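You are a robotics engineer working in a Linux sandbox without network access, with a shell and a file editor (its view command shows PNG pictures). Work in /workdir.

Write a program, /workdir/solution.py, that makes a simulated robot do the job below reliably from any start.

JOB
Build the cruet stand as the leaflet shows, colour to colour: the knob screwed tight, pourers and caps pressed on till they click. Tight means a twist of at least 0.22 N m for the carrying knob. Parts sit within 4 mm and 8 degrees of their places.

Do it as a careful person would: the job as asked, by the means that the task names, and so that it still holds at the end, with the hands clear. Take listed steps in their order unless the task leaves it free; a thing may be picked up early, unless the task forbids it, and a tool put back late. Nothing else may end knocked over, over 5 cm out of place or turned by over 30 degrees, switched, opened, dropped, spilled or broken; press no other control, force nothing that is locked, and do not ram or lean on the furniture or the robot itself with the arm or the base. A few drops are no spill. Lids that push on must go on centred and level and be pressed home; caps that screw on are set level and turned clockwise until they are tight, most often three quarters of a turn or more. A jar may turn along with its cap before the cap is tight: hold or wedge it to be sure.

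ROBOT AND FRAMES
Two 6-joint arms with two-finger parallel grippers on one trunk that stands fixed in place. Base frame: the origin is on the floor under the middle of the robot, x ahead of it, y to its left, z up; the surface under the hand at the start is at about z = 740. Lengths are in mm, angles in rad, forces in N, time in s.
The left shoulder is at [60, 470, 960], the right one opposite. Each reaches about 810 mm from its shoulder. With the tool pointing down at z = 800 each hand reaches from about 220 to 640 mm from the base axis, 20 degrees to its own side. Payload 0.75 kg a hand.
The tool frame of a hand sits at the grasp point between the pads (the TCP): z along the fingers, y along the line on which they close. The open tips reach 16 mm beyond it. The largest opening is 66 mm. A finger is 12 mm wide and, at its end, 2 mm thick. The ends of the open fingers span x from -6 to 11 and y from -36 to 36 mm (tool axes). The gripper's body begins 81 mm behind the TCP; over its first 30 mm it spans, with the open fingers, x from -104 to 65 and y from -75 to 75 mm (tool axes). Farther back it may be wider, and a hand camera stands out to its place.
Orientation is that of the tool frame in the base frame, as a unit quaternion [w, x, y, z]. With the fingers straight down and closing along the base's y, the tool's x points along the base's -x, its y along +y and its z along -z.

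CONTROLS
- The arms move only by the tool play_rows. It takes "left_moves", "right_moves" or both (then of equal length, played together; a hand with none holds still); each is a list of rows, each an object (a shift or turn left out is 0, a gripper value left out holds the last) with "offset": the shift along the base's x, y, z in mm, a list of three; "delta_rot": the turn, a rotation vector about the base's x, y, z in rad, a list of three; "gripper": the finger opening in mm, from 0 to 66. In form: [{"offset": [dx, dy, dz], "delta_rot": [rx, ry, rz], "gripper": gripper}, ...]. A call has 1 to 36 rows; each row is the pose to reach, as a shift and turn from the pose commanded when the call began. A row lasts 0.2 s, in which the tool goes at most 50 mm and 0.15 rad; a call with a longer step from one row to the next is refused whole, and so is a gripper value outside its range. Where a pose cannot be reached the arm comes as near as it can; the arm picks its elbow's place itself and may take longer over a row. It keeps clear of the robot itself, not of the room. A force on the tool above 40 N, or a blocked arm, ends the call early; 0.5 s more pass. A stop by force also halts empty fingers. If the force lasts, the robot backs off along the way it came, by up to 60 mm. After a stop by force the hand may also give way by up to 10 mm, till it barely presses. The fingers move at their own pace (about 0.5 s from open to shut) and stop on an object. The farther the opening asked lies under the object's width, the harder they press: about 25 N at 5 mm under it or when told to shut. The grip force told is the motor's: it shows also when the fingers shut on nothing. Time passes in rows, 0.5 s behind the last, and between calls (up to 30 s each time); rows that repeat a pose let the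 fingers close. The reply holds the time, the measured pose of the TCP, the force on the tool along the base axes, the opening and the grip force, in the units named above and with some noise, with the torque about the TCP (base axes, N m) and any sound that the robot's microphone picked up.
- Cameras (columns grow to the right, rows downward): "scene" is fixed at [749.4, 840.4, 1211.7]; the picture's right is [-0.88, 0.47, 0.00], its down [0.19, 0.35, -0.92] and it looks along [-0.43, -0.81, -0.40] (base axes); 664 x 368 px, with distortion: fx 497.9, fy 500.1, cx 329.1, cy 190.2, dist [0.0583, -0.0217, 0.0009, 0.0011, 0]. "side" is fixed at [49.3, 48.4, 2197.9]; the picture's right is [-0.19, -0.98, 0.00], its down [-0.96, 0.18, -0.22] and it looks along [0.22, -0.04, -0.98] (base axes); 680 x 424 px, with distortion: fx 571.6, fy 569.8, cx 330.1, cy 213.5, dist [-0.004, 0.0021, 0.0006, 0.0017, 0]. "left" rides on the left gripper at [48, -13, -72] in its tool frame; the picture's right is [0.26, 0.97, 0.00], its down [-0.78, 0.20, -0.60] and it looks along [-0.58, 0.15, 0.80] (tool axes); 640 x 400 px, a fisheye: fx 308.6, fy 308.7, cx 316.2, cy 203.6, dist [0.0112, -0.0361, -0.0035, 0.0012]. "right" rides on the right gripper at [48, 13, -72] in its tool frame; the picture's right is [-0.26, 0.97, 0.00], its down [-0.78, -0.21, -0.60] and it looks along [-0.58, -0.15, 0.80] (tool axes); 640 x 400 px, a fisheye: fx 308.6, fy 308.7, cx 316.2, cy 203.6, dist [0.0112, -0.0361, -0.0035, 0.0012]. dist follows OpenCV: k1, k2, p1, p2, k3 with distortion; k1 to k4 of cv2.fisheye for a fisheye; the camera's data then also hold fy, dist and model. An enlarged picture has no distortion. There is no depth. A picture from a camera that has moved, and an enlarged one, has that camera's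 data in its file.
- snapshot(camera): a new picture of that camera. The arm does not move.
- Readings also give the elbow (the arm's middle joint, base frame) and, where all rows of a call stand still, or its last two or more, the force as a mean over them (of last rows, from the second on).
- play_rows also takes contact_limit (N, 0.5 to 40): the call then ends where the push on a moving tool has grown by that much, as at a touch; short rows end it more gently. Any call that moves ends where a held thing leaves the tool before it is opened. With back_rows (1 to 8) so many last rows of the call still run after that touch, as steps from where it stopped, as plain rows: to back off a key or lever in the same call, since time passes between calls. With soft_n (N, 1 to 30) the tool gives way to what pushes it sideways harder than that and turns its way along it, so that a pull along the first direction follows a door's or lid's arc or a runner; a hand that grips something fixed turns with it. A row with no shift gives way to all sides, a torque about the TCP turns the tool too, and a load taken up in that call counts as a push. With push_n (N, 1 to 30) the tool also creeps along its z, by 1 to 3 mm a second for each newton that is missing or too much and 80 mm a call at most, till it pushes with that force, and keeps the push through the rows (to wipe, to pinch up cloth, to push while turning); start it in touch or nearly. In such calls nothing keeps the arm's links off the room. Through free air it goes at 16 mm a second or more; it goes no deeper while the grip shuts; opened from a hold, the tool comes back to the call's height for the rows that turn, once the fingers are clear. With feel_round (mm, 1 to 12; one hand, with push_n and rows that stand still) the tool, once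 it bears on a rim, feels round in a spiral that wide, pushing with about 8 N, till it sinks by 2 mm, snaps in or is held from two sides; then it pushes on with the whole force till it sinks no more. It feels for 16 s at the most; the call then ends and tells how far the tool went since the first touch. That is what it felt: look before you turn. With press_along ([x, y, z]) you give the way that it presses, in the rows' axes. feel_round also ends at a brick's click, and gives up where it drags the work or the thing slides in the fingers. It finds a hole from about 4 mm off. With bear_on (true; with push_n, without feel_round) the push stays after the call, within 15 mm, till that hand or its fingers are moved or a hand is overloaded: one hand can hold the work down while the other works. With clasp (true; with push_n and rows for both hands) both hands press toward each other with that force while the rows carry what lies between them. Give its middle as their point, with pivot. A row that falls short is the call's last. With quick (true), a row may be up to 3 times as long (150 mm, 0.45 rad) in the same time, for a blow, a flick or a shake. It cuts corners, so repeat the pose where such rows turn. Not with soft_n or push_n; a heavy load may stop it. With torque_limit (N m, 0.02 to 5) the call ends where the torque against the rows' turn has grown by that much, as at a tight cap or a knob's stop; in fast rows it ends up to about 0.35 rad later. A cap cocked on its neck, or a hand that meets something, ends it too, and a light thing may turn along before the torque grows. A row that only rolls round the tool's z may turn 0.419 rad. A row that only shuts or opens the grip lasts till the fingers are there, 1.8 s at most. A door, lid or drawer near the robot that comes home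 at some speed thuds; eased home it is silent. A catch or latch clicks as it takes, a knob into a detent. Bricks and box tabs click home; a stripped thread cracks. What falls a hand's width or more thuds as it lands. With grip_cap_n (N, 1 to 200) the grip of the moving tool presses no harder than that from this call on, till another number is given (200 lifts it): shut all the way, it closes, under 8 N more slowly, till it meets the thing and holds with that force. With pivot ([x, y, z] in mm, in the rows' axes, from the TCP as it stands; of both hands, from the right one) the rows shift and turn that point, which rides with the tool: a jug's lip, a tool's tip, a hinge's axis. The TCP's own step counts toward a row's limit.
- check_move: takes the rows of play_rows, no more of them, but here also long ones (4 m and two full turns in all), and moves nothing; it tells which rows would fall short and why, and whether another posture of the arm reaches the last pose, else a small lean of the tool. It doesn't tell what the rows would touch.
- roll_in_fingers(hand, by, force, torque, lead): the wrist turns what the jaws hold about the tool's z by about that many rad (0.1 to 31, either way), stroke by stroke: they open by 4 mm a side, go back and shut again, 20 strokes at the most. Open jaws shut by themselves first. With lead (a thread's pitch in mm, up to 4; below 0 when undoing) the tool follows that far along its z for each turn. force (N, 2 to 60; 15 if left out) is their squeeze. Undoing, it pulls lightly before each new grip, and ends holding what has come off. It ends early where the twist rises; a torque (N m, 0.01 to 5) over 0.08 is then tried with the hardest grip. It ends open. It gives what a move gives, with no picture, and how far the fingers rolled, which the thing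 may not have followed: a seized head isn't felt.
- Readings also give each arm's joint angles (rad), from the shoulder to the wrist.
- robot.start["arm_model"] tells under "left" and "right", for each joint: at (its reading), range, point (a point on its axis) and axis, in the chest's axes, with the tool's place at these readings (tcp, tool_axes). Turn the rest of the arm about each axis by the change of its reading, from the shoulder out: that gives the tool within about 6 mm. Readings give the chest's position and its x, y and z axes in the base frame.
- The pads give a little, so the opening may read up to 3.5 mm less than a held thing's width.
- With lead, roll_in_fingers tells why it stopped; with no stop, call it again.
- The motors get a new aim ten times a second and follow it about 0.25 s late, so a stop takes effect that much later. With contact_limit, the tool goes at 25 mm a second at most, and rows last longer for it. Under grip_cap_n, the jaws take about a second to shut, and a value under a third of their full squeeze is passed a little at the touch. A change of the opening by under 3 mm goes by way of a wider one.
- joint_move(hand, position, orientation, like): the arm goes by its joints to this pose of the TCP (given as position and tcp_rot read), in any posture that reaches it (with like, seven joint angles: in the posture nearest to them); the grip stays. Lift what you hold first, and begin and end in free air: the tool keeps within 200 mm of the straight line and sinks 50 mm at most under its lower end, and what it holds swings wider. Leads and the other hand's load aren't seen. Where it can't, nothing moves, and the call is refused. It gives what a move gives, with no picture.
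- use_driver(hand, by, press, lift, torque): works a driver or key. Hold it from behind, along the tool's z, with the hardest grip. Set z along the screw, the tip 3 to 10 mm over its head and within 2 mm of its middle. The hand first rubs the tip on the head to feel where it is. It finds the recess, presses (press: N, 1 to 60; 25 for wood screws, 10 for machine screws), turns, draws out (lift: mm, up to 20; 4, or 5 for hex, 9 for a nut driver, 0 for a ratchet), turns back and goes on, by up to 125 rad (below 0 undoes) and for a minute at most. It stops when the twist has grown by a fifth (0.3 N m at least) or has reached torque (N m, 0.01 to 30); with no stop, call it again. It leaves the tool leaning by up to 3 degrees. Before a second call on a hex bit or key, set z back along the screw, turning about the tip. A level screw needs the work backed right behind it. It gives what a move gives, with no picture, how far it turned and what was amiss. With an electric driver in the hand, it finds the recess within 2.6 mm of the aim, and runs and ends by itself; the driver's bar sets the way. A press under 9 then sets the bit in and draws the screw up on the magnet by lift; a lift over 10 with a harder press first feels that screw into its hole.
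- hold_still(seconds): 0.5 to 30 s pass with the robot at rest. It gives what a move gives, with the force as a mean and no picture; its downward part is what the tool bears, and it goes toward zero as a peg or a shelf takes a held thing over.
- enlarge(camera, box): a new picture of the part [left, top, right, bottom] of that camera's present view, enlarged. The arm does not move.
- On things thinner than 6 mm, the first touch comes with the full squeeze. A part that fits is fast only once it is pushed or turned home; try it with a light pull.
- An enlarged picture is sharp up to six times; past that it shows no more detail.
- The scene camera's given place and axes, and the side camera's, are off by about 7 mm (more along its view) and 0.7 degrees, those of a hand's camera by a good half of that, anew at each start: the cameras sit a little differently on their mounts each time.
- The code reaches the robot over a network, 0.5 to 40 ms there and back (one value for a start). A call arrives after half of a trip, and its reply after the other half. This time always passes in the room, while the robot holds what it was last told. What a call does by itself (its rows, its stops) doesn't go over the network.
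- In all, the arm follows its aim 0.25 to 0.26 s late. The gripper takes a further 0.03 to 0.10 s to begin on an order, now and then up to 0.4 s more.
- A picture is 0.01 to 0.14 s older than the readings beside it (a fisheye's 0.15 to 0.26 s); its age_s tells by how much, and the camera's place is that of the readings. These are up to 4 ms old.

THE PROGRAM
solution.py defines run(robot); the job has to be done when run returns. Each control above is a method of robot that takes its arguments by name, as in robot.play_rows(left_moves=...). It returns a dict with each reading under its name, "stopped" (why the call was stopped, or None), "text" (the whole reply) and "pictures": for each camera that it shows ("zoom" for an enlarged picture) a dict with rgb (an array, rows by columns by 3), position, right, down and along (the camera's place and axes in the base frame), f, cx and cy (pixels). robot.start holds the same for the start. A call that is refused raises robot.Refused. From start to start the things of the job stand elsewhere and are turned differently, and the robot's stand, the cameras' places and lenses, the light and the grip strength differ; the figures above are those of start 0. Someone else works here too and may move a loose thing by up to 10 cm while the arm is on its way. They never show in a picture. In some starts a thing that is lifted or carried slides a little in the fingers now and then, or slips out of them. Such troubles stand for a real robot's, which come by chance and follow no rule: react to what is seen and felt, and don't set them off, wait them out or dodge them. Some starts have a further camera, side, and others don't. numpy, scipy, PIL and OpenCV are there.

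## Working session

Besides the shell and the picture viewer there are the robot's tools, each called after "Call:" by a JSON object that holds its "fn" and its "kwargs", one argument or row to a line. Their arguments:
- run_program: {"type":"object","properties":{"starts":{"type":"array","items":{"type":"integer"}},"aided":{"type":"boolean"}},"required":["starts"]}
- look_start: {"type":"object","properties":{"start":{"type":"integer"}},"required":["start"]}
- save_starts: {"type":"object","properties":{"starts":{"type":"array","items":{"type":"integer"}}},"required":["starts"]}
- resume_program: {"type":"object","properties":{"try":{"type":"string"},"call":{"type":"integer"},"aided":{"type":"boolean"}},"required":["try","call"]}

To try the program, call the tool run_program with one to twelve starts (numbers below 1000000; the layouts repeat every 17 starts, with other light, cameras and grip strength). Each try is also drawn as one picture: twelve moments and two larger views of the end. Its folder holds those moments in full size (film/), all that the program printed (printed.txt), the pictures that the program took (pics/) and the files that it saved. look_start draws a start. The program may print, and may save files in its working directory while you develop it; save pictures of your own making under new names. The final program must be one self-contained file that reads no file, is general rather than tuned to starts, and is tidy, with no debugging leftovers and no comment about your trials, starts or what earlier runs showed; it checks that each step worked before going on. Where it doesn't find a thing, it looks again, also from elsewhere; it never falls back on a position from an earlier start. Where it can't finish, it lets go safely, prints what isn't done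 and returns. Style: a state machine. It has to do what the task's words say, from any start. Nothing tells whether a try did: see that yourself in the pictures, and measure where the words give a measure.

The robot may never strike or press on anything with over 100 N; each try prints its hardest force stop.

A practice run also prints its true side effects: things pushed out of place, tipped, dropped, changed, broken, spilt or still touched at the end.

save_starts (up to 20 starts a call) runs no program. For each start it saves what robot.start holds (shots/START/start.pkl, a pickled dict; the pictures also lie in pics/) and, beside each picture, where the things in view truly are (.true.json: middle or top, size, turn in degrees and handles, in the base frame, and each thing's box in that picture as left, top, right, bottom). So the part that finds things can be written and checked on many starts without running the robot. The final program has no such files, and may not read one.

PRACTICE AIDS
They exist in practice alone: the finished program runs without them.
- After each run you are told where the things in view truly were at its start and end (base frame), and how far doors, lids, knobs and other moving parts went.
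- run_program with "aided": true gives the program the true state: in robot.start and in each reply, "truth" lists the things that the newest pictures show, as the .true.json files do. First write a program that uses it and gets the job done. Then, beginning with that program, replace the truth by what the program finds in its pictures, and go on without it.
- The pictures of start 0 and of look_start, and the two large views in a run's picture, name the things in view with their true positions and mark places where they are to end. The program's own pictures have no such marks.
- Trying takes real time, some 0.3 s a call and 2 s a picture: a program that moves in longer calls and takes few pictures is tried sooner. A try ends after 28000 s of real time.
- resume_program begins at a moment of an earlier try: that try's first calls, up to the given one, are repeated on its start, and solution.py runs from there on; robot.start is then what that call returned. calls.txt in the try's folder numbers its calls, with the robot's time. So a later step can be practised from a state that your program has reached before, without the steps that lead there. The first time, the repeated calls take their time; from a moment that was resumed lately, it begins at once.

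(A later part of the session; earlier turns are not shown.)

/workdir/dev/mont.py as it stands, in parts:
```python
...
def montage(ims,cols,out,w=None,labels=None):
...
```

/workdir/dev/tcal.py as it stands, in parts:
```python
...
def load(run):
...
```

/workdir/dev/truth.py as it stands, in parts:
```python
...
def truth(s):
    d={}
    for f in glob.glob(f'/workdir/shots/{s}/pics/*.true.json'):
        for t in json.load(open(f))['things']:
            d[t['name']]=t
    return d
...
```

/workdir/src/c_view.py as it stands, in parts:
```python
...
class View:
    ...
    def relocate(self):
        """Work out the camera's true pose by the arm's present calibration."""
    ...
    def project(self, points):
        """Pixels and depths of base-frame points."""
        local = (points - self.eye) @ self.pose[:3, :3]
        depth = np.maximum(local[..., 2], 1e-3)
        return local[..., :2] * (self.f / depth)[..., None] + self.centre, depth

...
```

```bash
cd /workdir; cat src/c_view.py src/d_rig.py dev/lib.py dev/mont.py dev/truth.py dev/exp_geo.py dev/geo1.py
```

```text
# --------------------------------------------------------------------------- pictures


class View:
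    """An enlarged (pinhole) picture of a hand camera."""

    def __init__(self, arm, picture):
        self.arm = arm
        self.rgb = np.ascontiguousarray(picture["rgb"])
        self.f = picture["f"]
        self.centre = np.array([picture["cx"], picture["cy"]]) - 0.5
        self.told_pose = camera_pose(picture)
        self.q = arm.q.copy()
        self.opening = arm.opening
        self.relocate()

    def relocate(self):
        """Work out the camera's true pose by the arm's present calibration."""
        arm = self.arm
        correction = arm.fk(self.q) @ inverse(arm.told.fk(self.q))
        self.pose = correction @ self.told_pose @ arm.mount_error
        self.eye = self.pose[:3, 3]
        self.tool = self.pose @ inverse(arm.mount)
        self.__dict__.pop("clear_mask", None)

    def project(self, points):
        """Pixels and depths of base-frame points."""
        local = (points - self.eye) @ self.pose[:3, :3]
        depth = np.maximum(local[..., 2], 1e-3)
        return local[..., :2] * (self.f / depth)[..., None] + self.centre, depth

    @cached_property
    def clear_mask(self):
        """The pixels that the camera's own fingers leave free."""
        mask = np.ones(self.rgb.shape[:2], np.uint8)
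        for finger in finger_blocks(round(self.opening)):
            pixels = self.project(apply(self.tool, finger.corners[finger.corners[:, 2] > -60]))[0]
            cv2.fillConvexPoly(mask, cv2.convexHull(pixels.clip(-9000, 9000).astype(np.int32)), 0)
        return cv2.erode(mask, np.ones((11, 11)))

    def rays(self, pixels):
        local = np.c_[(pixels - self.centre) / self.f, np.ones(len(pixels))]
        return unit(local) @ self.pose[:3, :3].T


def fisheye_pixels(lens, local):
    """Where camera-frame points fall in the plain picture of a hand camera."""
    theta = np.arctan2(norm(local[:, :2]), local[:, 2])
    bent = theta * (1 + sum(k * theta ** (2 * i + 2) for i, k in enumerate(lens["dist"])))
    return unit(local[:, :2]) * bent[:, None] * lens["f"] + [lens["cx"], lens["cy"]]


# --------------------------------------------------------------------------- calibration

# Expected size of an arm's errors: joint offsets, camera shift and turn, foot shift and turn.
ERROR_SPREAD = np.repeat([0.02, 0.05, 4.0, 0.005, 1.5, 0.006], 3)


def feature_tracks(views):
    """Points seen in several views: arrays of view number, point number, pixel and weight."""
    sift = cv2.SIFT_create(2000, contrastThreshold=0.008, enable_precise_upscale=True)
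    pixels, sizes, descriptors = [], [], []
    for view in views:
        grey = cv2.cvtColor(view.rgb, cv2.COLOR_RGB2GRAY)
        lit = cv2.erode((grey > 0.45 * np.percentile(grey, 80)).astype(np.uint8), np.ones((15, 15)))
        keys, found = sift.detectAndCompute(grey, lit | cv2.erode(view.clear_mask, np.ones((90, 90))))
        pixels.append(np.array([k.pt for k in keys]))
        sizes.append(np.array([k.size for k in keys]))
        descriptors.append(np.sqrt(found / found.sum(1, keepdims=True)))
    first = np.r_[0, np.cumsum([len(p) for p in pixels])]
    links = []
    for i, j in itertools.combinations(range(len(views)), 2):
        alike = descriptors[i] @ descriptors[j].T
        a, b = np.arange(len(alike)), alike.argmax(1)
        best, mutual = alike[a, b], alike.argmax(0)[b] == a
        alike[a, b] = 0
        good = mutual & (1 - best < 0.64 * (1 - alike.max(1)))
        if good.sum() < 25:
            continue
        a, b = a[good], b[good]
        _, agree = cv2.findEssentialMat((pixels[i][a] - views[i].centre) / views[i].f,
                                        (pixels[j][b] - views[j].centre) / views[j].f,
                                        np.eye(3), cv2.USAC_FAST, 0.999, 1 / views[i].f)
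        if agree is not None and agree.sum() >= 20:
            links.append(np.c_[a + first[i], b + first[j]][agree.ravel() > 0])
    links = np.vstack(links)
    graph = sparse.coo_matrix((np.ones(len(links)), links.T), shape=(first[-1],) * 2)
    track = sparse.csgraph.connected_components(graph, directed=False)[1]
    seen_in = np.repeat(np.arange(len(views)), np.diff(first))
    length = np.bincount(track)
    distinct = np.bincount(np.unique(np.c_[track, seen_in], axis=0)[:, 0])
    keep = ((length >= 3) & (length == distinct))[track]
    return (seen_in[keep], np.unique(track[keep], return_inverse=True)[1],
            np.vstack(pixels)[keep], 1 / np.maximum(1, np.concatenate(sizes)[keep] / 4))


def sum_by(index, values):
    total = np.zeros((index.max() + 1,) + values.shape[1:])
    np.add.at(total, index, values)
    return total


def calibrate(arms, views):
    """Bundle adjustment of the joint offsets and camera mounts. Returns the error in pixels."""
    seen_in, track, pixels, trust = feature_tracks(views)
    focal = np.array([v.f for v in views])[seen_in]
    plane = (pixels - np.array([v.centre for v in views])[seen_in]) / focal[:, None]
    prior = np.tile(ERROR_SPREAD, len(arms)) ** -2.0
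    unknowns = np.zeros(len(prior))
    for tolerance in (30, 20, 10, 5, 3, 2, 2, 1, 1, 0.5, 0.5, 0.5, 0.5):
        effects = np.zeros((len(views), 6, len(unknowns)))
        for arm, own in zip(arms, unknowns.reshape(len(arms), -1)):
            arm.offsets, arm.mount_error = own[:6].copy(), frame(own[6:9], rot_of(own[9:12]))
            arm.shoulder, arm.footing = arm.told.shoulder + own[12:15], rot_of(own[15:])
        for view, effect in zip(views, effects):
            view.relocate()
            own = np.hsplit(effect, len(arms))[arms.index(view.arm)]
            own[:, :6] = view.arm.jacobian(view.q, view.eye)
            own[:3, 6:9] = own[3:, 9:12] = view.pose[:3, :3]
            own[:, 12:] = np.eye(6)
            own[:3, 15:] = -skew(view.eye - view.arm.shoulder)
        poses = np.array([v.pose for v in views])[seen_in]
        rots, eyes = poses[:, :3, :3], poses[:, :3, 3]
        if tolerance > 2:
            rays = np.einsum("nij,nj->ni", rots, unit(np.c_[plane, np.ones(len(plane))]))
            across = np.eye(3) * (1 + 1e-9) - rays[:, :, None] * rays[:, None]
            points = np.linalg.solve(sum_by(track, across),
                                     sum_by(track, across @ eyes[..., None]))[..., 0]
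        sight = points[track] - eyes
        local = np.einsum("nji,nj->ni", rots, sight)
        depth = np.maximum(local[:, 2], 50)
        miss = (plane - local[:, :2] / depth[:, None]) * (focal * trust)[:, None]
        weight = (local[:, 2] > 50) / np.sqrt(1 + (norm(miss) / tolerance) ** 2) / 0.4
        lens = np.zeros((len(depth), 2, 3))
        lens[:, 0, 0] = lens[:, 1, 1] = 1
        lens[:, :, 2] = -local[:, :2] / depth[:, None]
        by_point = lens @ rots.swapaxes(1, 2) * (focal * trust * weight / depth)[:, None, None]
        by_arm = np.concatenate([-by_point, by_point @ skew(sight)], 2) @ effects[seen_in]
        rows = np.concatenate([by_arm, (miss * weight[:, None])[..., None]], 2)
        coupling = sum_by(track, by_point.swapaxes(1, 2) @ rows)
        firmness = sum_by(track, by_point.swapaxes(1, 2) @ by_point) + 1e-5 * np.eye(3)
        if tolerance <= 2:  # points near the table's height are drawn to it
            height = points[:, 2] - TABLE_Z
            pull = 2.0 * np.exp(-0.5 * (height / (2 * tolerance)) ** 2)
            firmness[:, 2, 2] += pull
            coupling[:, 2, -1] -= pull * height
        response = np.linalg.solve(firmness, coupling)
        normal = np.einsum("nki,nkj->ij", rows, rows) - np.einsum("nki,nkj->ij", coupling, response)
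        step = np.linalg.solve(normal[:-1, :-1] + np.diag(prior), normal[:-1, -1] - prior * unknowns)
        unknowns += step
        points = points + np.clip(response @ np.r_[-step, 1], -100, 100)
    calibrate.dbg = points, np.linalg.inv(normal[:-1, :-1] + np.diag(prior)), unknowns  # DEV
    return np.median(norm(miss))


# --------------------------------------------------------------------------- the robot

ROW_SHIFT, ROW_TURN, ROWS_PER_CALL = 48.0, 0.145, 36
WIDE_BOX = [120, 0, 510, 290]


class Rig:
    """The robot's calls, put in terms of joint aims and base-frame points."""

    def __init__(self, robot):
        self.robot = robot
        self.arms = [Arm(name, robot.start) for name in ("left", "right")]
        self.sounds = []

    def other(self, arm):
        return self.arms[arm is self.arms[0]]

    def call(self, control, **arguments):
        reply = getattr(self.robot, control)(**arguments)
        for arm in self.arms:
            arm.read(reply)
        self.reply = reply
        return reply

    def play(self, arm, aims, grip=None, **options):
        """Play one row for each joint aim. Returns why it was stopped, or None."""
        for first in range(0, len(aims), ROWS_PER_CALL):
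            batch, begin, rows = aims[first:first + ROWS_PER_CALL], arm.told.fk(arm.aim), []
            for aim in batch:
                pose = arm.told.fk(aim)
                rows.append({"offset": (pose[:3, 3] - begin[:3, 3]).tolist(),
                             "delta_rot": vector_of(pose[:3, :3] @ begin[:3, :3].T).tolist()})
            if grip is not None:
                rows[0]["gripper"] = float(grip)
            reply = self.call("play_rows", **{arm.name + "_moves": rows}, **options)
            arm.aim = batch[-1]
            if reply["stopped"]:
                return reply["stopped"]
        return None

    def swing(self, arm, q):
        """Go by the joints, through free air; this also sets the aim afresh."""
        aim = q - arm.sag(q)
        pose = arm.told.fk(aim)
        self.call("joint_move", hand=arm.name, position=pose[:3, 3].tolist(),
                  orientation=np.roll(Rotation.from_matrix(pose[:3, :3]).as_quat(), 1).tolist(),
                  like=np.insert(aim * arm.signs, 2, 0.0).tolist())
        arm.aim = aim

    def picture(self, arm, box):
        reply = self.robot.enlarge(camera=arm.name, box=[float(v) for v in box])
        return View(arm, reply["pictures"]["zoom"])

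    def close_up(self, arm, centre, radius):
        """An enlarged picture of a ball in the base frame."""
        local = apply(inverse(arm.tool @ arm.mount), centre)
        rim = local + ring(radius, 0, 16) @ rot_between(UP, unit(local)).T
        pixels = fisheye_pixels(arm.lens, rim)
        size = np.array(arm.lens["rgb"].shape[1::-1])
        low = np.clip(pixels.min(0), 0, size - 40)
        return self.picture(arm, np.r_[low, np.clip(pixels.max(0), low + 40, size)])


import glob,pickle,time,sys,os
_src=''.join(open(f).read() for f in sorted(glob.glob('/workdir/src/[a-y]_*.py')))
open('/tmp/lib_%d.py'%os.getpid(),'w').write(_src)
exec(compile(_src,'/tmp/lib_%d.py'%os.getpid(),'exec'))
np.set_printoptions(precision=2,suppress=True,linewidth=200)
def look_pose(arm,eye,at,roll=0):
    z=unit(np.array(at,float)-eye); d=unit(UP-z*z[2]); R=np.c_[np.cross(d,z),d,z]@rot_z(roll)
    return frame(eye,R)@inverse(arm.mount)
import sys,cv2,numpy as np
def montage(ims,cols,out,w=None,labels=None):
    ims=[cv2.imread(i) if isinstance(i,str) else i for i in ims]
    if w: ims=[cv2.resize(i,(w,int(i.shape[0]*w/i.shape[1])),interpolation=cv2.INTER_AREA if w<i.shape[1] else cv2.INTER_CUBIC) for i in ims]
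    H=max(i.shape[0] for i in ims); W=max(i.shape[1] for i in ims)
    rows=-(-len(ims)//cols)
    M=np.zeros((rows*H,cols*W,3),np.uint8)
    for k,i in enumerate(ims):
        r,c=divmod(k,cols); M[r*H:r*H+i.shape[0],c*W:c*W+i.shape[1]]=i
        if labels: cv2.putText(M,str(labels[k]),(c*W+3,r*H+14),0,0.5,(0,255,255),1)
    cv2.imwrite(out,M)
if __name__=='__main__':
    import os
    out,cols,w=sys.argv[1],int(sys.argv[2]),int(sys.argv[3])
    montage(sys.argv[4:],cols,out,w or None,[os.path.basename(f)[:-4] for f in sys.argv[4:]])
import json,glob,pickle
def truth(s):
    d={}
    for f in glob.glob(f'/workdir/shots/{s}/pics/*.true.json'):
        for t in json.load(open(f))['things']:
            d[t['name']]=t
    return d
def start(s): return pickle.load(open(f'/workdir/shots/{s}/start.pkl','rb'))
import sys; sys.path.insert(0,'/workdir/dev')
from lib import *
def run(robot):
    rig=Rig(robot); L,R=rig.arms; rng=np.random.default_rng(2); V=[]
    park={a:a.ik(frame(a.shoulder+[280,0,60],tool_rot(0,0))) for a in rig.arms}
    for a in rig.arms: rig.swing(a,park[a])
    for a in rig.arms:
        qs=[]
        while len(qs)<14:
            p=np.array([rng.uniform(280,560),a.side*rng.uniform(-30,400),rng.uniform(985,1060)])
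            q=a.ik(frame(p,tool_rot(np.arctan2(-p[1],700-p[0])+rng.uniform(-.6,.6),rng.uniform(-.25,.7))@rot_z(rng.uniform(-.7,.7))))
            if q is not None and abs(q[3])<1.3: qs.append(q)
        vs=[]
        for q in sorted(qs,key=lambda q:q[0]):
            rig.swing(a,q); rig.call('hold_still',seconds=.5); vs.append(rig.picture(a,WIDE_BOX))
        m=cv2.erode((np.percentile([v.rgb.max(2) for v in vs],75,axis=0)>105).astype(np.uint8),np.ones((17,17)))
        for v in vs: v.clear_mask=m
        V+=vs; rig.swing(a,park[a])
    print(calibrate(rig.arms,V),calibrate.dbg[2].reshape(2,-1))
    T={t['name']:t for t in robot.start['truth']}; O={}
    for n,t in T.items():
        if 'pourer' in n and 'green' not in n and 'yellow' not in n: continue
        c=np.array(t['centre']); a=L if c[1]>=0 else R; rad=max(t['size'])*.62; O[n]=[]
        rig.swing(rig.other(a),park[rig.other(a)])
        for el in (25,45,80):
            d=max(180,(1025-c[2])/np.sin(np.radians(el)))+(50 if el>70 else 0); k=0
            for az in np.radians([0,60,-60,120,-120,90,-90,30,-30]):
                q=a.ik(look_pose(a,c+d*rot_z(az)@[-np.cos(np.radians(el)),0,np.sin(np.radians(el))],c))
                if q is None or abs(q[3])>1.6 or a.fk(q)[0,3]<220 or a.fk(q)[2,3]<975 or abs(q[0])>1.5: continue
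                rig.swing(a,q); rig.call('hold_still',seconds=.5); O[n].append(rig.close_up(a,c,rad)); k+=1
                if k==2: break
        print(n,len(O[n]))
    Z=[rig.picture(R,WIDE_BOX),rig.picture(R,[250,100,380,220])]
    rig.swing(L,park[L]); c=np.array([450,150,1080.]); H=[]
    for eye in ([300,-250,1230],[300,-300,1100]):
        q=R.ik(look_pose(R,np.array(eye,float),c+[0,0,110]))
        print(q)
        if q is None: continue
        rig.swing(L,park[L]); rig.swing(R,q); rig.call('hold_still',seconds=1); bg=rig.close_up(R,c,170)
        q=L.ik(frame(c-[0,0,90],tool_rot(0,0)))
        for r in np.linspace(-2.95,2.95,20):
            q[5]=r; rig.swing(L,q); rig.call('hold_still',seconds=.5); H.append((rig.close_up(R,c,170),bg,L.tool,L.chain(L.q)))
    F=[]
    for g in (66,48,34,26,20,14):
        for a in rig.arms:
            rig.play(a,[a.aim]*2,grip=g); F.append(rig.picture(a,[100,0,530,330]))
    pickle.dump((rig.arms,V,O,T,Z,H,F),open('geo.pkl','wb'))
from lib import *
from mont import montage
arms,V,O,T,Z,H,F=pickle.load(open('../runs/005_start6/geo.pkl','rb'))
def plane_img(v,o,ex,ey,xr,yr,res):
    xs=np.arange(xr[0],xr[1],res); ys=np.arange(yr[1],yr[0],-res)
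    P=o+xs[None,:,None]*ex+ys[:,None,None]*ey; uv,_=v.project(P)
    return cv2.remap(v.rgb,uv.astype(np.float32),None,cv2.INTER_CUBIC)[:,:,::-1].copy()
if __name__=='__main__':
    a,b=Z
    for dc in (0,-.5):
        s=a.f/b.f; A=cv2.GaussianBlur(cv2.cvtColor(b.rgb,cv2.COLOR_RGB2GRAY).astype(np.float32),(0,0),1.5)
        B=cv2.warpAffine(cv2.cvtColor(a.rgb,cv2.COLOR_RGB2GRAY).astype(np.float32),np.c_[np.eye(2)*s,a.centre+dc-s*(b.centre+dc)],(640,640),flags=cv2.INTER_CUBIC|cv2.WARP_INVERSE_MAP)
        print(dc,s,cv2.findTransformECC(A,B,np.eye(2,3,dtype=np.float32),cv2.MOTION_TRANSLATION)[1][:,2])
    montage([v.rgb[::-1,::-1,::-1].copy() for n in ['cruet stand','sesame oil cruet','neck guard','beech column','beech collar','brass washer','carrying knob','green pourer','yellow pourer','green dust cap'] for v in (O[n][0],O[n][-1])],5,'a.png',390)
    montage([h[0].rgb[::-1,::-1,::-1].copy() for h in H[20:40:2]],5,'b.png',390)
```

View /workdir/start0/pics/000_scene.png

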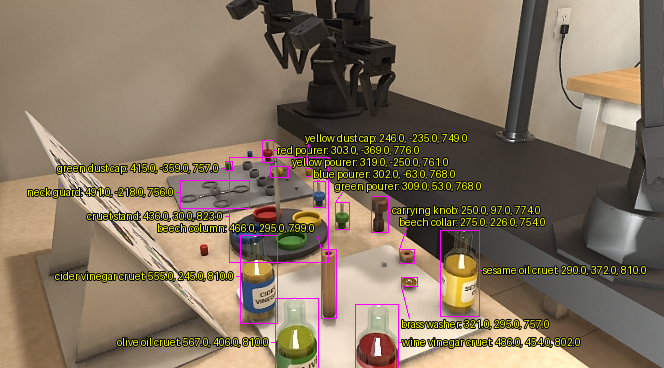

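View /workdir/dev/a.png

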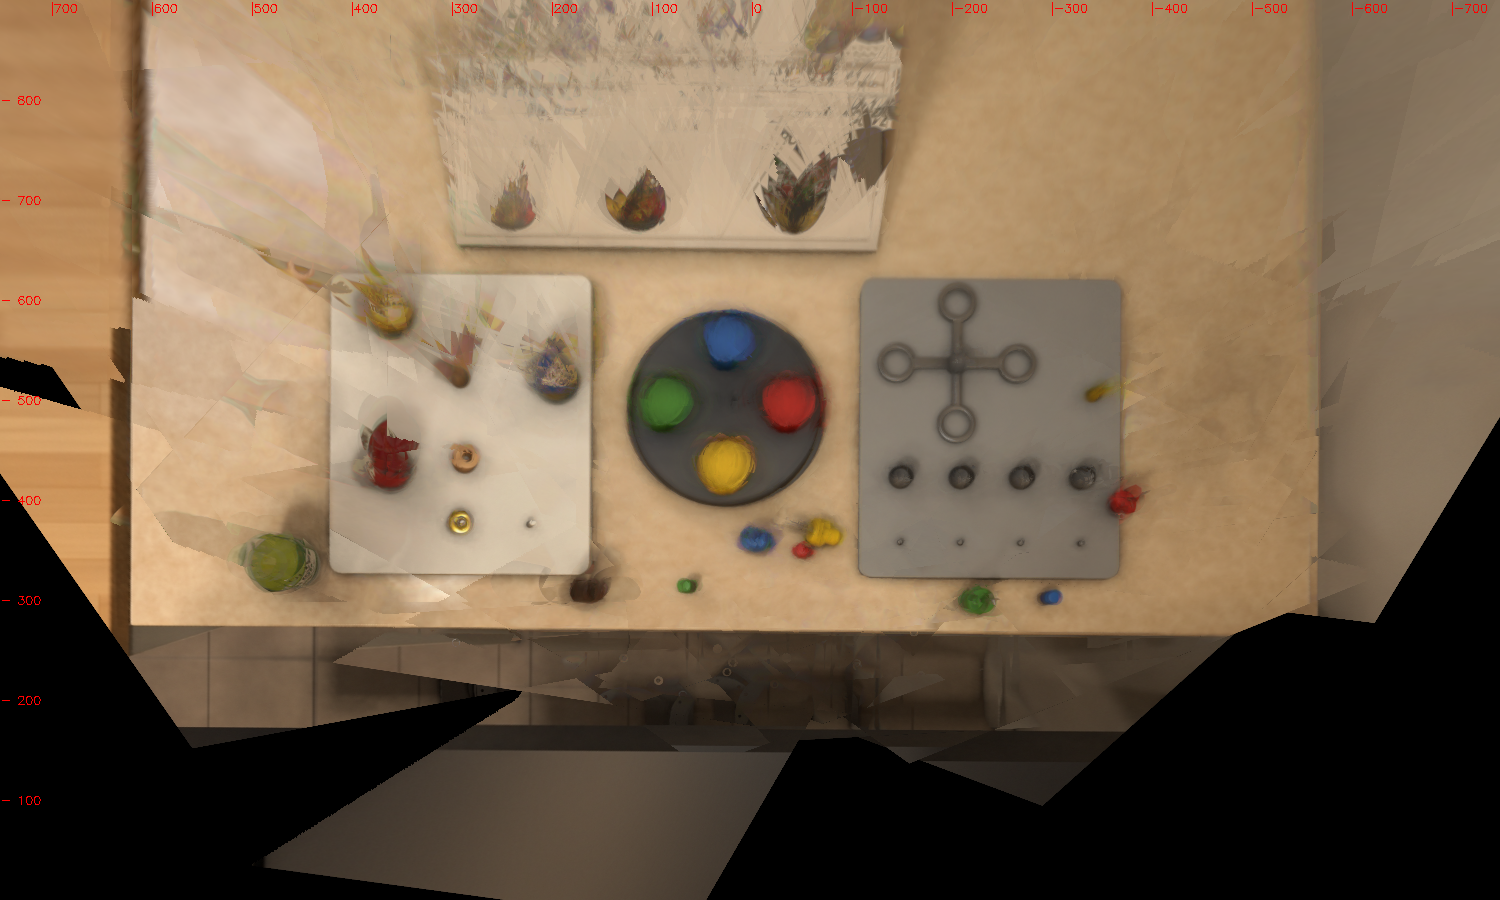

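```bash
cd /workdir/dev; cat t1.py; python -c "
from truth import *
for s in range(17):
    T=truth(s)
    print(s,' | '.join(f\"{n.replace(' cruet','').replace(' oil','').replace(' vinegar','').replace('dust ','').replace('beech ','')} {t['centre'][0]},{t['centre'][1]}\"+(f\" t{t.get('tilt')}\" if t.get('tilt',0)>2 else '') for n,t in T.items()))
"; rm sfm_*.pkl
```

```text
from geo1 import *
for v in V: v.centre=v.centre-.5; v.relocate()
print(calibrate(arms,V)); X=calibrate.dbg[0]
m=(X[:,0]>620)&(X[:,0]<950)&(X[:,2]>760)&(abs(X[:,1])<400); P=X[m]
for tol in (50,20,5,2):
    c=P.mean(0); n=np.linalg.svd(P-c)[2][2]; P=P[abs((P-c)@n)<tol]
print(len(P),c,n,P.min(0),P.max(0), len(hand_skin(1,66)))
xs=np.arange(900,0,-1.); ys=np.arange(750,-750,-1.)
G=np.stack(np.broadcast_arrays(xs[:,None],ys[None],748.),-1); S=[]
for v in V:
    uv=v.project(G)[0].astype(np.float32); im=cv2.remap(v.rgb,uv,None,1).astype(np.float16); im[cv2.remap(v.clear_mask,uv,None,0)==0]=np.nan; S.append(im)
S=np.sort(np.array(S),0); n=(~np.isnan(S)).sum(0); M=np.nan_to_num(np.take_along_axis(S,(n//2)[None].clip(0,len(S)-1),0)[0]).astype(np.uint8)[:,:,::-1].copy()
for x in range(100,900,100): cv2.putText(M,'- '+str(x),(0,904-x),0,.4,(0,0,255))
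for y in range(-700,750,100): cv2.putText(M,'|'+str(y),(750-y,12),0,.4,(0,0,255))
cv2.imwrite('a.png',M)
pickle.dump((arms,V,O,T,Z,[],F),open('geo6.pkl','wb'))
0 cruet stand 436.0,30.0 | olive 567.0,406.0 | sesame 290.0,372.0 | wine 486.0,454.0 | cider 555.0,245.0 | column 466.0,295.0 | neck guard 491.0,-218.0 | collar 275.0,226.0 | brass washer 321.0,295.0 | carrying knob 250.0,97.0 | green pourer 309.0,53.0 | yellow pourer 319.0,-250.0 t90 | red pourer 303.0,-369.0 | blue pourer 302.0,-63.0 | green cap 415.0,-359.0 | yellow cap 246.0,-235.0
1 cruet stand 513.0,20.0 | olive 496.0,464.0 | sesame 295.0,231.0 | wine 609.0,407.0 | cider 489.0,229.0 | column 516.0,295.0 | neck guard 534.0,-200.0 | collar 333.0,90.0 | brass washer 371.0,295.0 | carrying knob 381.0,415.0 | green pourer 486.0,-380.0 | yellow pourer 302.0,-78.0 | red pourer 301.0,-382.0 | blue pourer 290.0,-273.0 | green cap 403.0,-122.0 | yellow cap 369.0,-389.0
2 cruet stand 447.0,-52.0 | olive 367.0,405.0 t90 | sesame 490.0,101.0 | wine 700.0,312.0 t90 | cider 547.0,251.0 | column 516.0,195.0 | neck guard 505.0,-326.0 | collar 600.0,158.0 | brass washer 371.0,195.0 | carrying knob 596.0,-13.0 | green pourer 365.0,-377.0 | yellow pourer 295.0,-140.0 | red pourer 283.0,-303.0 | blue pourer 405.0,-500.0 | green cap 317.0,-495.0 | yellow cap 555.0,-490.0
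3 cruet stand 459.0,-5.0 | olive 243.0,352.0 | sesame 383.0,229.0 | wine 539.0,414.0 | cider 339.0,345.0 | column 466.0,245.0 | neck guard 484.0,-250.0 | collar 507.0,352.0 | brass washer 321.0,245.0 | carrying knob 529.0,275.0 | green pourer 436.0,-406.0 | yellow pourer 300.0,-183.0 | red pourer 304.0,-484.0 | blue pourer 303.0,-455.0 t55 | green cap 278.0,-333.0 | yellow cap 451.0,-352.0
4 cruet stand 478.0,-23.0 | olive 440.0,462.0 t90 | sesame 437.0,131.0 | wine 534.0,197.0 | cider 516.0,471.0 t90 | column 466.0,245.0 | neck guard 484.0,-250.0 | collar 354.0,384.0 t23 | brass washer 321.0,245.0 | carrying knob 248.0,324.0 | green pourer 278.0,-355.0 | yellow pourer 276.0,43.0 | red pourer 453.0,-360.0 | blue pourer 350.0,-304.0 t7 | green cap 258.0,-210.0 t90 | yellow cap 478.0,-445.0
5 cruet stand 497.0,0.0 | olive 386.0,318.0 | sesame 592.0,366.0 | wine 422.0,413.0 | cider 603.0,238.0 | column 516.0,245.0 | neck guard 526.0,-212.0 | collar 361.0,201.0 | brass washer 371.0,245.0 | carrying knob 510.0,412.0 | green pourer 435.0,-439.0 | yellow pourer 296.0,-111.0 | red pourer 514.0,-411.0 | blue pourer 384.0,-454.0 | green cap 356.0,-358.0 | yellow cap 529.0,-506.0
6 cruet stand 486.0,30.0 | olive 330.0,458.0 | sesame 576.0,363.0 | wine 424.0,363.0 | cider 513.0,198.0 | column 516.0,295.0 | neck guard 534.0,-200.0 | collar 434.0,290.0 | brass washer 371.0,295.0 | carrying knob 304.0,169.0 | green pourer 297.0,-218.0 | yellow pourer 366.0,-58.0 t68 | red pourer 394.0,-361.0 | blue pourer 355.0,-2.0 | green cap 310.0,67.0 | yellow cap 504.0,-336.0
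7 cruet stand 455.0,-18.0 | olive 391.0,453.0 t90 | sesame 313.0,453.0 t90 | wine 544.0,293.0 | cider 578.0,398.0 | column 466.0,245.0 | neck guard 486.0,-239.0 | collar 254.0,134.0 | brass washer 321.0,245.0 | carrying knob 381.0,212.0 | green pourer 264.0,-75.0 | yellow pourer 416.0,-485.0 t90 | red pourer 327.0,-436.0 | blue pourer 287.0,53.0 | green cap 269.0,-430.0 t90 | yellow cap 236.0,-147.0
8 cruet stand 470.0,-15.0 | olive 291.0,163.0 | sesame 470.0,413.0 | wine 726.0,249.0 | cider 602.0,137.0 | column 516.0,245.0 | neck guard 534.0,-250.0 | collar 354.0,407.0 | brass washer 371.0,245.0 | carrying knob 608.0,-31.0 | green pourer 286.0,-32.0 | yellow pourer 478.0,-424.0 | red pourer 302.0,-123.0 | blue pourer 281.0,-426.0 | green cap 390.0,-137.0 t90 | yellow cap 421.0,-441.0
9 cruet stand 498.0,39.0 | olive 352.0,124.0 | sesame 690.0,334.0 | wine 589.0,315.0 | cider 500.0,222.0 | column 516.0,295.0 | neck guard 534.0,-217.0 | collar 292.0,110.0 | brass washer 371.0,295.0 | carrying knob 468.0,391.0 | green pourer 373.0,-399.0 | yellow pourer 327.0,-129.0 | red pourer 284.0,-340.0 | blue pourer 342.0,57.0 | green cap 313.0,3.0 | yellow cap 388.0,-261.0
10 cruet stand 519.0,-15.0 | olive 438.0,411.0 | sesame 337.0,-17.0 | wine 754.0,353.0 t90 | cider 580.0,317.0 | column 566.0,245.0 | neck guard 593.0,-252.0 | collar 382.0,161.0 | brass washer 421.0,245.0 | carrying knob 341.0,228.0 | green pourer 667.0,-85.0 | yellow pourer 459.0,-345.0 | red pourer 330.0,-424.0 | blue pourer 541.0,-401.0 | green cap 636.0,-137.0 | yellow cap 591.0,-382.0
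11 cruet stand 445.0,-12.0 | olive 275.0,320.0 | sesame 415.0,469.0 t90 | wine 228.0,150.0 | cider 636.0,269.0 | column 466.0,245.0 | neck guard 484.0,-250.0 | collar 353.0,294.0 | brass washer 321.0,245.0 | carrying knob 299.0,90.0 | green pourer 248.0,-218.0 | yellow pourer 346.0,-255.0 t7 | red pourer 432.0,-424.0 | blue pourer 248.0,-168.0 | green cap 278.0,-322.0 | yellow cap 383.0,-141.0
12 cruet stand 499.0,-74.0 | olive 461.0,304.0 | sesame 348.0,-133.0 | wine 594.0,281.0 | cider 445.0,141.0 | column 516.0,195.0 | neck guard 575.0,-412.0 | collar 444.0,60.0 t32 | brass washer 371.0,195.0 | carrying knob 342.0,301.0 | green pourer 338.0,-307.0 | yellow pourer 427.0,-396.0 | red pourer 298.0,-423.0 | blue pourer 284.0,-482.0 | green cap 358.0,-207.0 | yellow cap 334.0,-515.0 t90
13 cruet stand 428.0,30.0 | olive 753.0,280.0 | sesame 580.0,85.0 | wine 594.0,459.0 | cider 586.0,-17.0 | column 516.0,295.0 | neck guard 534.0,-200.0 | collar 626.0,386.0 t33 | brass washer 371.0,295.0 | carrying knob 442.0,407.0 | green pourer 502.0,-322.0 | yellow pourer 436.0,-401.0 | red pourer 445.0,-314.0 | blue pourer 354.0,-237.0 | green cap 293.0,-232.0 | yellow cap 309.0,-102.0
14 cruet stand 439.0,-70.0 | olive 489.0,305.0 | sesame 368.0,411.0 t90 | wine 477.0,85.0 | cider 617.0,-115.0 | column 516.0,195.0 | neck guard 534.0,-300.0 | collar 443.0,196.0 | brass washer 371.0,195.0 | carrying knob 579.0,82.0 | green pourer 291.0,-195.0 | yellow pourer 281.0,-39.0 | red pourer 302.0,-298.0 | blue pourer 367.0,-363.0 | green cap 472.0,-439.0 | yellow cap 309.0,-240.0 t90
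15 cruet stand 502.0,12.0 | olive 499.0,349.0 | sesame 398.0,176.0 | wine 707.0,358.0 t90 | cider 531.0,179.0 | column 516.0,295.0 | neck guard 534.0,-200.0 | collar 406.0,421.0 | brass washer 371.0,295.0 | carrying knob 424.0,322.0 | green pourer 456.0,-408.0 | yellow pourer 335.0,14.0 | red pourer 298.0,-284.0 | blue pourer 325.0,61.0 | green cap 330.0,-233.0 | yellow cap 341.0,-165.0
16 cruet stand 474.0,1.0 | olive 314.0,356.0 | sesame 246.0,210.0 | wine 540.0,167.0 | cider 699.0,334.0 | column 466.0,245.0 | neck guard 484.0,-250.0 | collar 391.0,256.0 | brass washer 321.0,245.0 | carrying knob 287.0,104.0 | green pourer 433.0,-443.0 | yellow pourer 462.0,-390.0 | red pourer 248.0,-372.0 | blue pourer 326.0,-174.0 | green cap 376.0,-536.0 | yellow cap 334.0,-260.0
```

```bash
cd /workdir/dev; cat > g6.py <<'E'
from lib import *
from mont import montage
arms,V,O,T,Z,H,F=pickle.load(open('/workdir/dev/geo6.pkl','rb'))
for v in sum(O.values(),[])+F: v.centre=v.centre-.5; v.relocate()
def plane_img(v,o,ex,ey,xr,yr,res):
    xs=np.arange(xr[0],xr[1],res); ys=np.arange(yr[1],yr[0],-res)
    P=o+xs[None,:,None]*ex+ys[:,None,None]*ey; uv,_=v.project(P)
    return cv2.remap(v.rgb,uv.astype(np.float32),None,cv2.INTER_CUBIC)[:,:,::-1].copy()
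E
python -c "
from g6 import *
print({n:len(o) for n,o in O.items()})
montage([v.rgb[::-1,::-1,::-1].copy() for n in ['cruet stand','sesame oil cruet','neck guard','beech column','beech collar','brass washer','carrying knob','green pourer','yellow pourer','green dust cap'] for v in (O[n][0],O[n][-1])],5,'a.png',390)
for n,t in T.items(): print(t)
"; ls /workdir/runs/*/pics | head -50
```

```text
{'cruet stand': 3, 'olive oil cruet': 3, 'sesame oil cruet': 4, 'wine vinegar cruet': 4, 'cider vinegar cruet': 4, 'beech column': 4, 'neck guard': 3, 'beech collar': 3, 'brass washer': 3, 'carrying knob': 4, 'green pourer': 3, 'yellow pourer': 3, 'green dust cap': 4, 'yellow dust cap': 3}
{'name': 'cruet stand', 'centre': [486.0, 30.0, 823.0], 'size': [190.0, 190.0, 166.0], 'yaw': -90.0, 'tilt': 0, 'foot_top_z': [740.0, 906.0]}
{'name': 'olive oil cruet', 'centre': [330.0, 458.0, 802.0], 'size': [48.0, 48.0, 125.0], 'yaw': -27.0, 'tilt': 0, 'foot_top_z': [740.0, 865.0]}
{'name': 'sesame oil cruet', 'centre': [576.0, 363.0, 810.0], 'size': [48.0, 48.0, 125.0], 'yaw': -116.0, 'tilt': 0, 'foot_top_z': [748.0, 873.0]}
{'name': 'wine vinegar cruet', 'centre': [424.0, 363.0, 810.0], 'size': [48.0, 48.0, 125.0], 'yaw': -9.0, 'tilt': 0, 'foot_top_z': [748.0, 873.0]}
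{'name': 'cider vinegar cruet', 'centre': [513.0, 198.0, 810.0], 'size': [48.0, 48.0, 125.0], 'yaw': -89.0, 'tilt': 0, 'foot_top_z': [748.0, 873.0]}
{'name': 'beech column', 'centre': [516.0, 295.0, 799.0], 'size': [20.0, 20.0, 103.0], 'yaw': -90.0, 'tilt': 0, 'foot_top_z': [748.0, 851.0]}
{'name': 'neck guard', 'centre': [534.0, -200.0, 756.0], 'size': [158.0, 158.0, 16.0], 'yaw': -90.0, 'tilt': 0, 'foot_top_z': [748.0, 764.0]}
{'name': 'beech collar', 'centre': [434.0, 290.0, 754.0], 'size': [26.0, 26.0, 12.0], 'yaw': 26.0, 'tilt': 0, 'foot_top_z': [748.0, 760.0]}
{'name': 'brass washer', 'centre': [371.0, 295.0, 757.0], 'size': [24.0, 24.0, 2.0], 'yaw': -90.0, 'tilt': 0, 'foot_top_z': [756.0, 758.0]}
{'name': 'carrying knob', 'centre': [304.0, 169.0, 774.0], 'size': [34.0, 34.0, 68.0], 'yaw': -32.0, 'tilt': 0, 'foot_top_z': [740.0, 808.0]}
{'name': 'green pourer', 'centre': [297.0, -218.0, 768.0], 'size': [27.0, 27.0, 56.0], 'yaw': -150.0, 'tilt': 0, 'foot_top_z': [740.0, 796.0]}
{'name': 'yellow pourer', 'centre': [366.0, -58.0, 757.0], 'size': [27.0, 27.0, 56.0], 'yaw': 16.0, 'tilt': 68, 'foot_top_z': [729.0, 785.0]}
{'name': 'red pourer', 'centre': [394.0, -361.0, 776.0], 'size': [27.0, 27.0, 56.0], 'yaw': -59.0, 'tilt': 0, 'foot_top_z': [748.0, 804.0]}
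{'name': 'blue pourer', 'centre': [355.0, -2.0, 768.0], 'size': [27.0, 27.0, 56.0], 'yaw': -88.0, 'tilt': 0, 'foot_top_z': [740.0, 796.0]}
{'name': 'green dust cap', 'centre': [310.0, 67.0, 749.0], 'size': [14.0, 14.0, 18.0], 'yaw': -109.0, 'tilt': 0, 'foot_top_z': [740.0, 758.0]}
{'name': 'yellow dust cap', 'centre': [504.0, -336.0, 757.0], 'size': [14.0, 14.0, 18.0], 'yaw': 56.0, 'tilt': 0, 'foot_top_z': [748.0, 766.0]}
/workdir/runs/002_start5/pics:
000_left.json
000_left.png
000_right.json
000_right.png
000_scene.json
000_scene.png
000_side.json
000_side.png
001_zoom.json
001_zoom.png
002_zoom.json
002_zoom.png
003_zoom.json
003_zoom.png
004_zoom.json
004_zoom.png
005_zoom.json
005_zoom.png
006_zoom.json
006_zoom.png
007_zoom.json
007_zoom.png
008_zoom.json
008_zoom.png
009_zoom.json
009_zoom.png
010_zoom.json
010_zoom.png
011_zoom.json
011_zoom.png
012_zoom.json
012_zoom.png
013_zoom.json
013_zoom.png
014_zoom.json
014_zoom.png
015_zoom.json
015_zoom.png
016_zoom.json
016_zoom.png
017_zoom.json
017_zoom.png
018_zoom.json
018_zoom.png
019_zoom.json
019_zoom.png

/workdir/runs/003_start5/pics:
000_left.json
```

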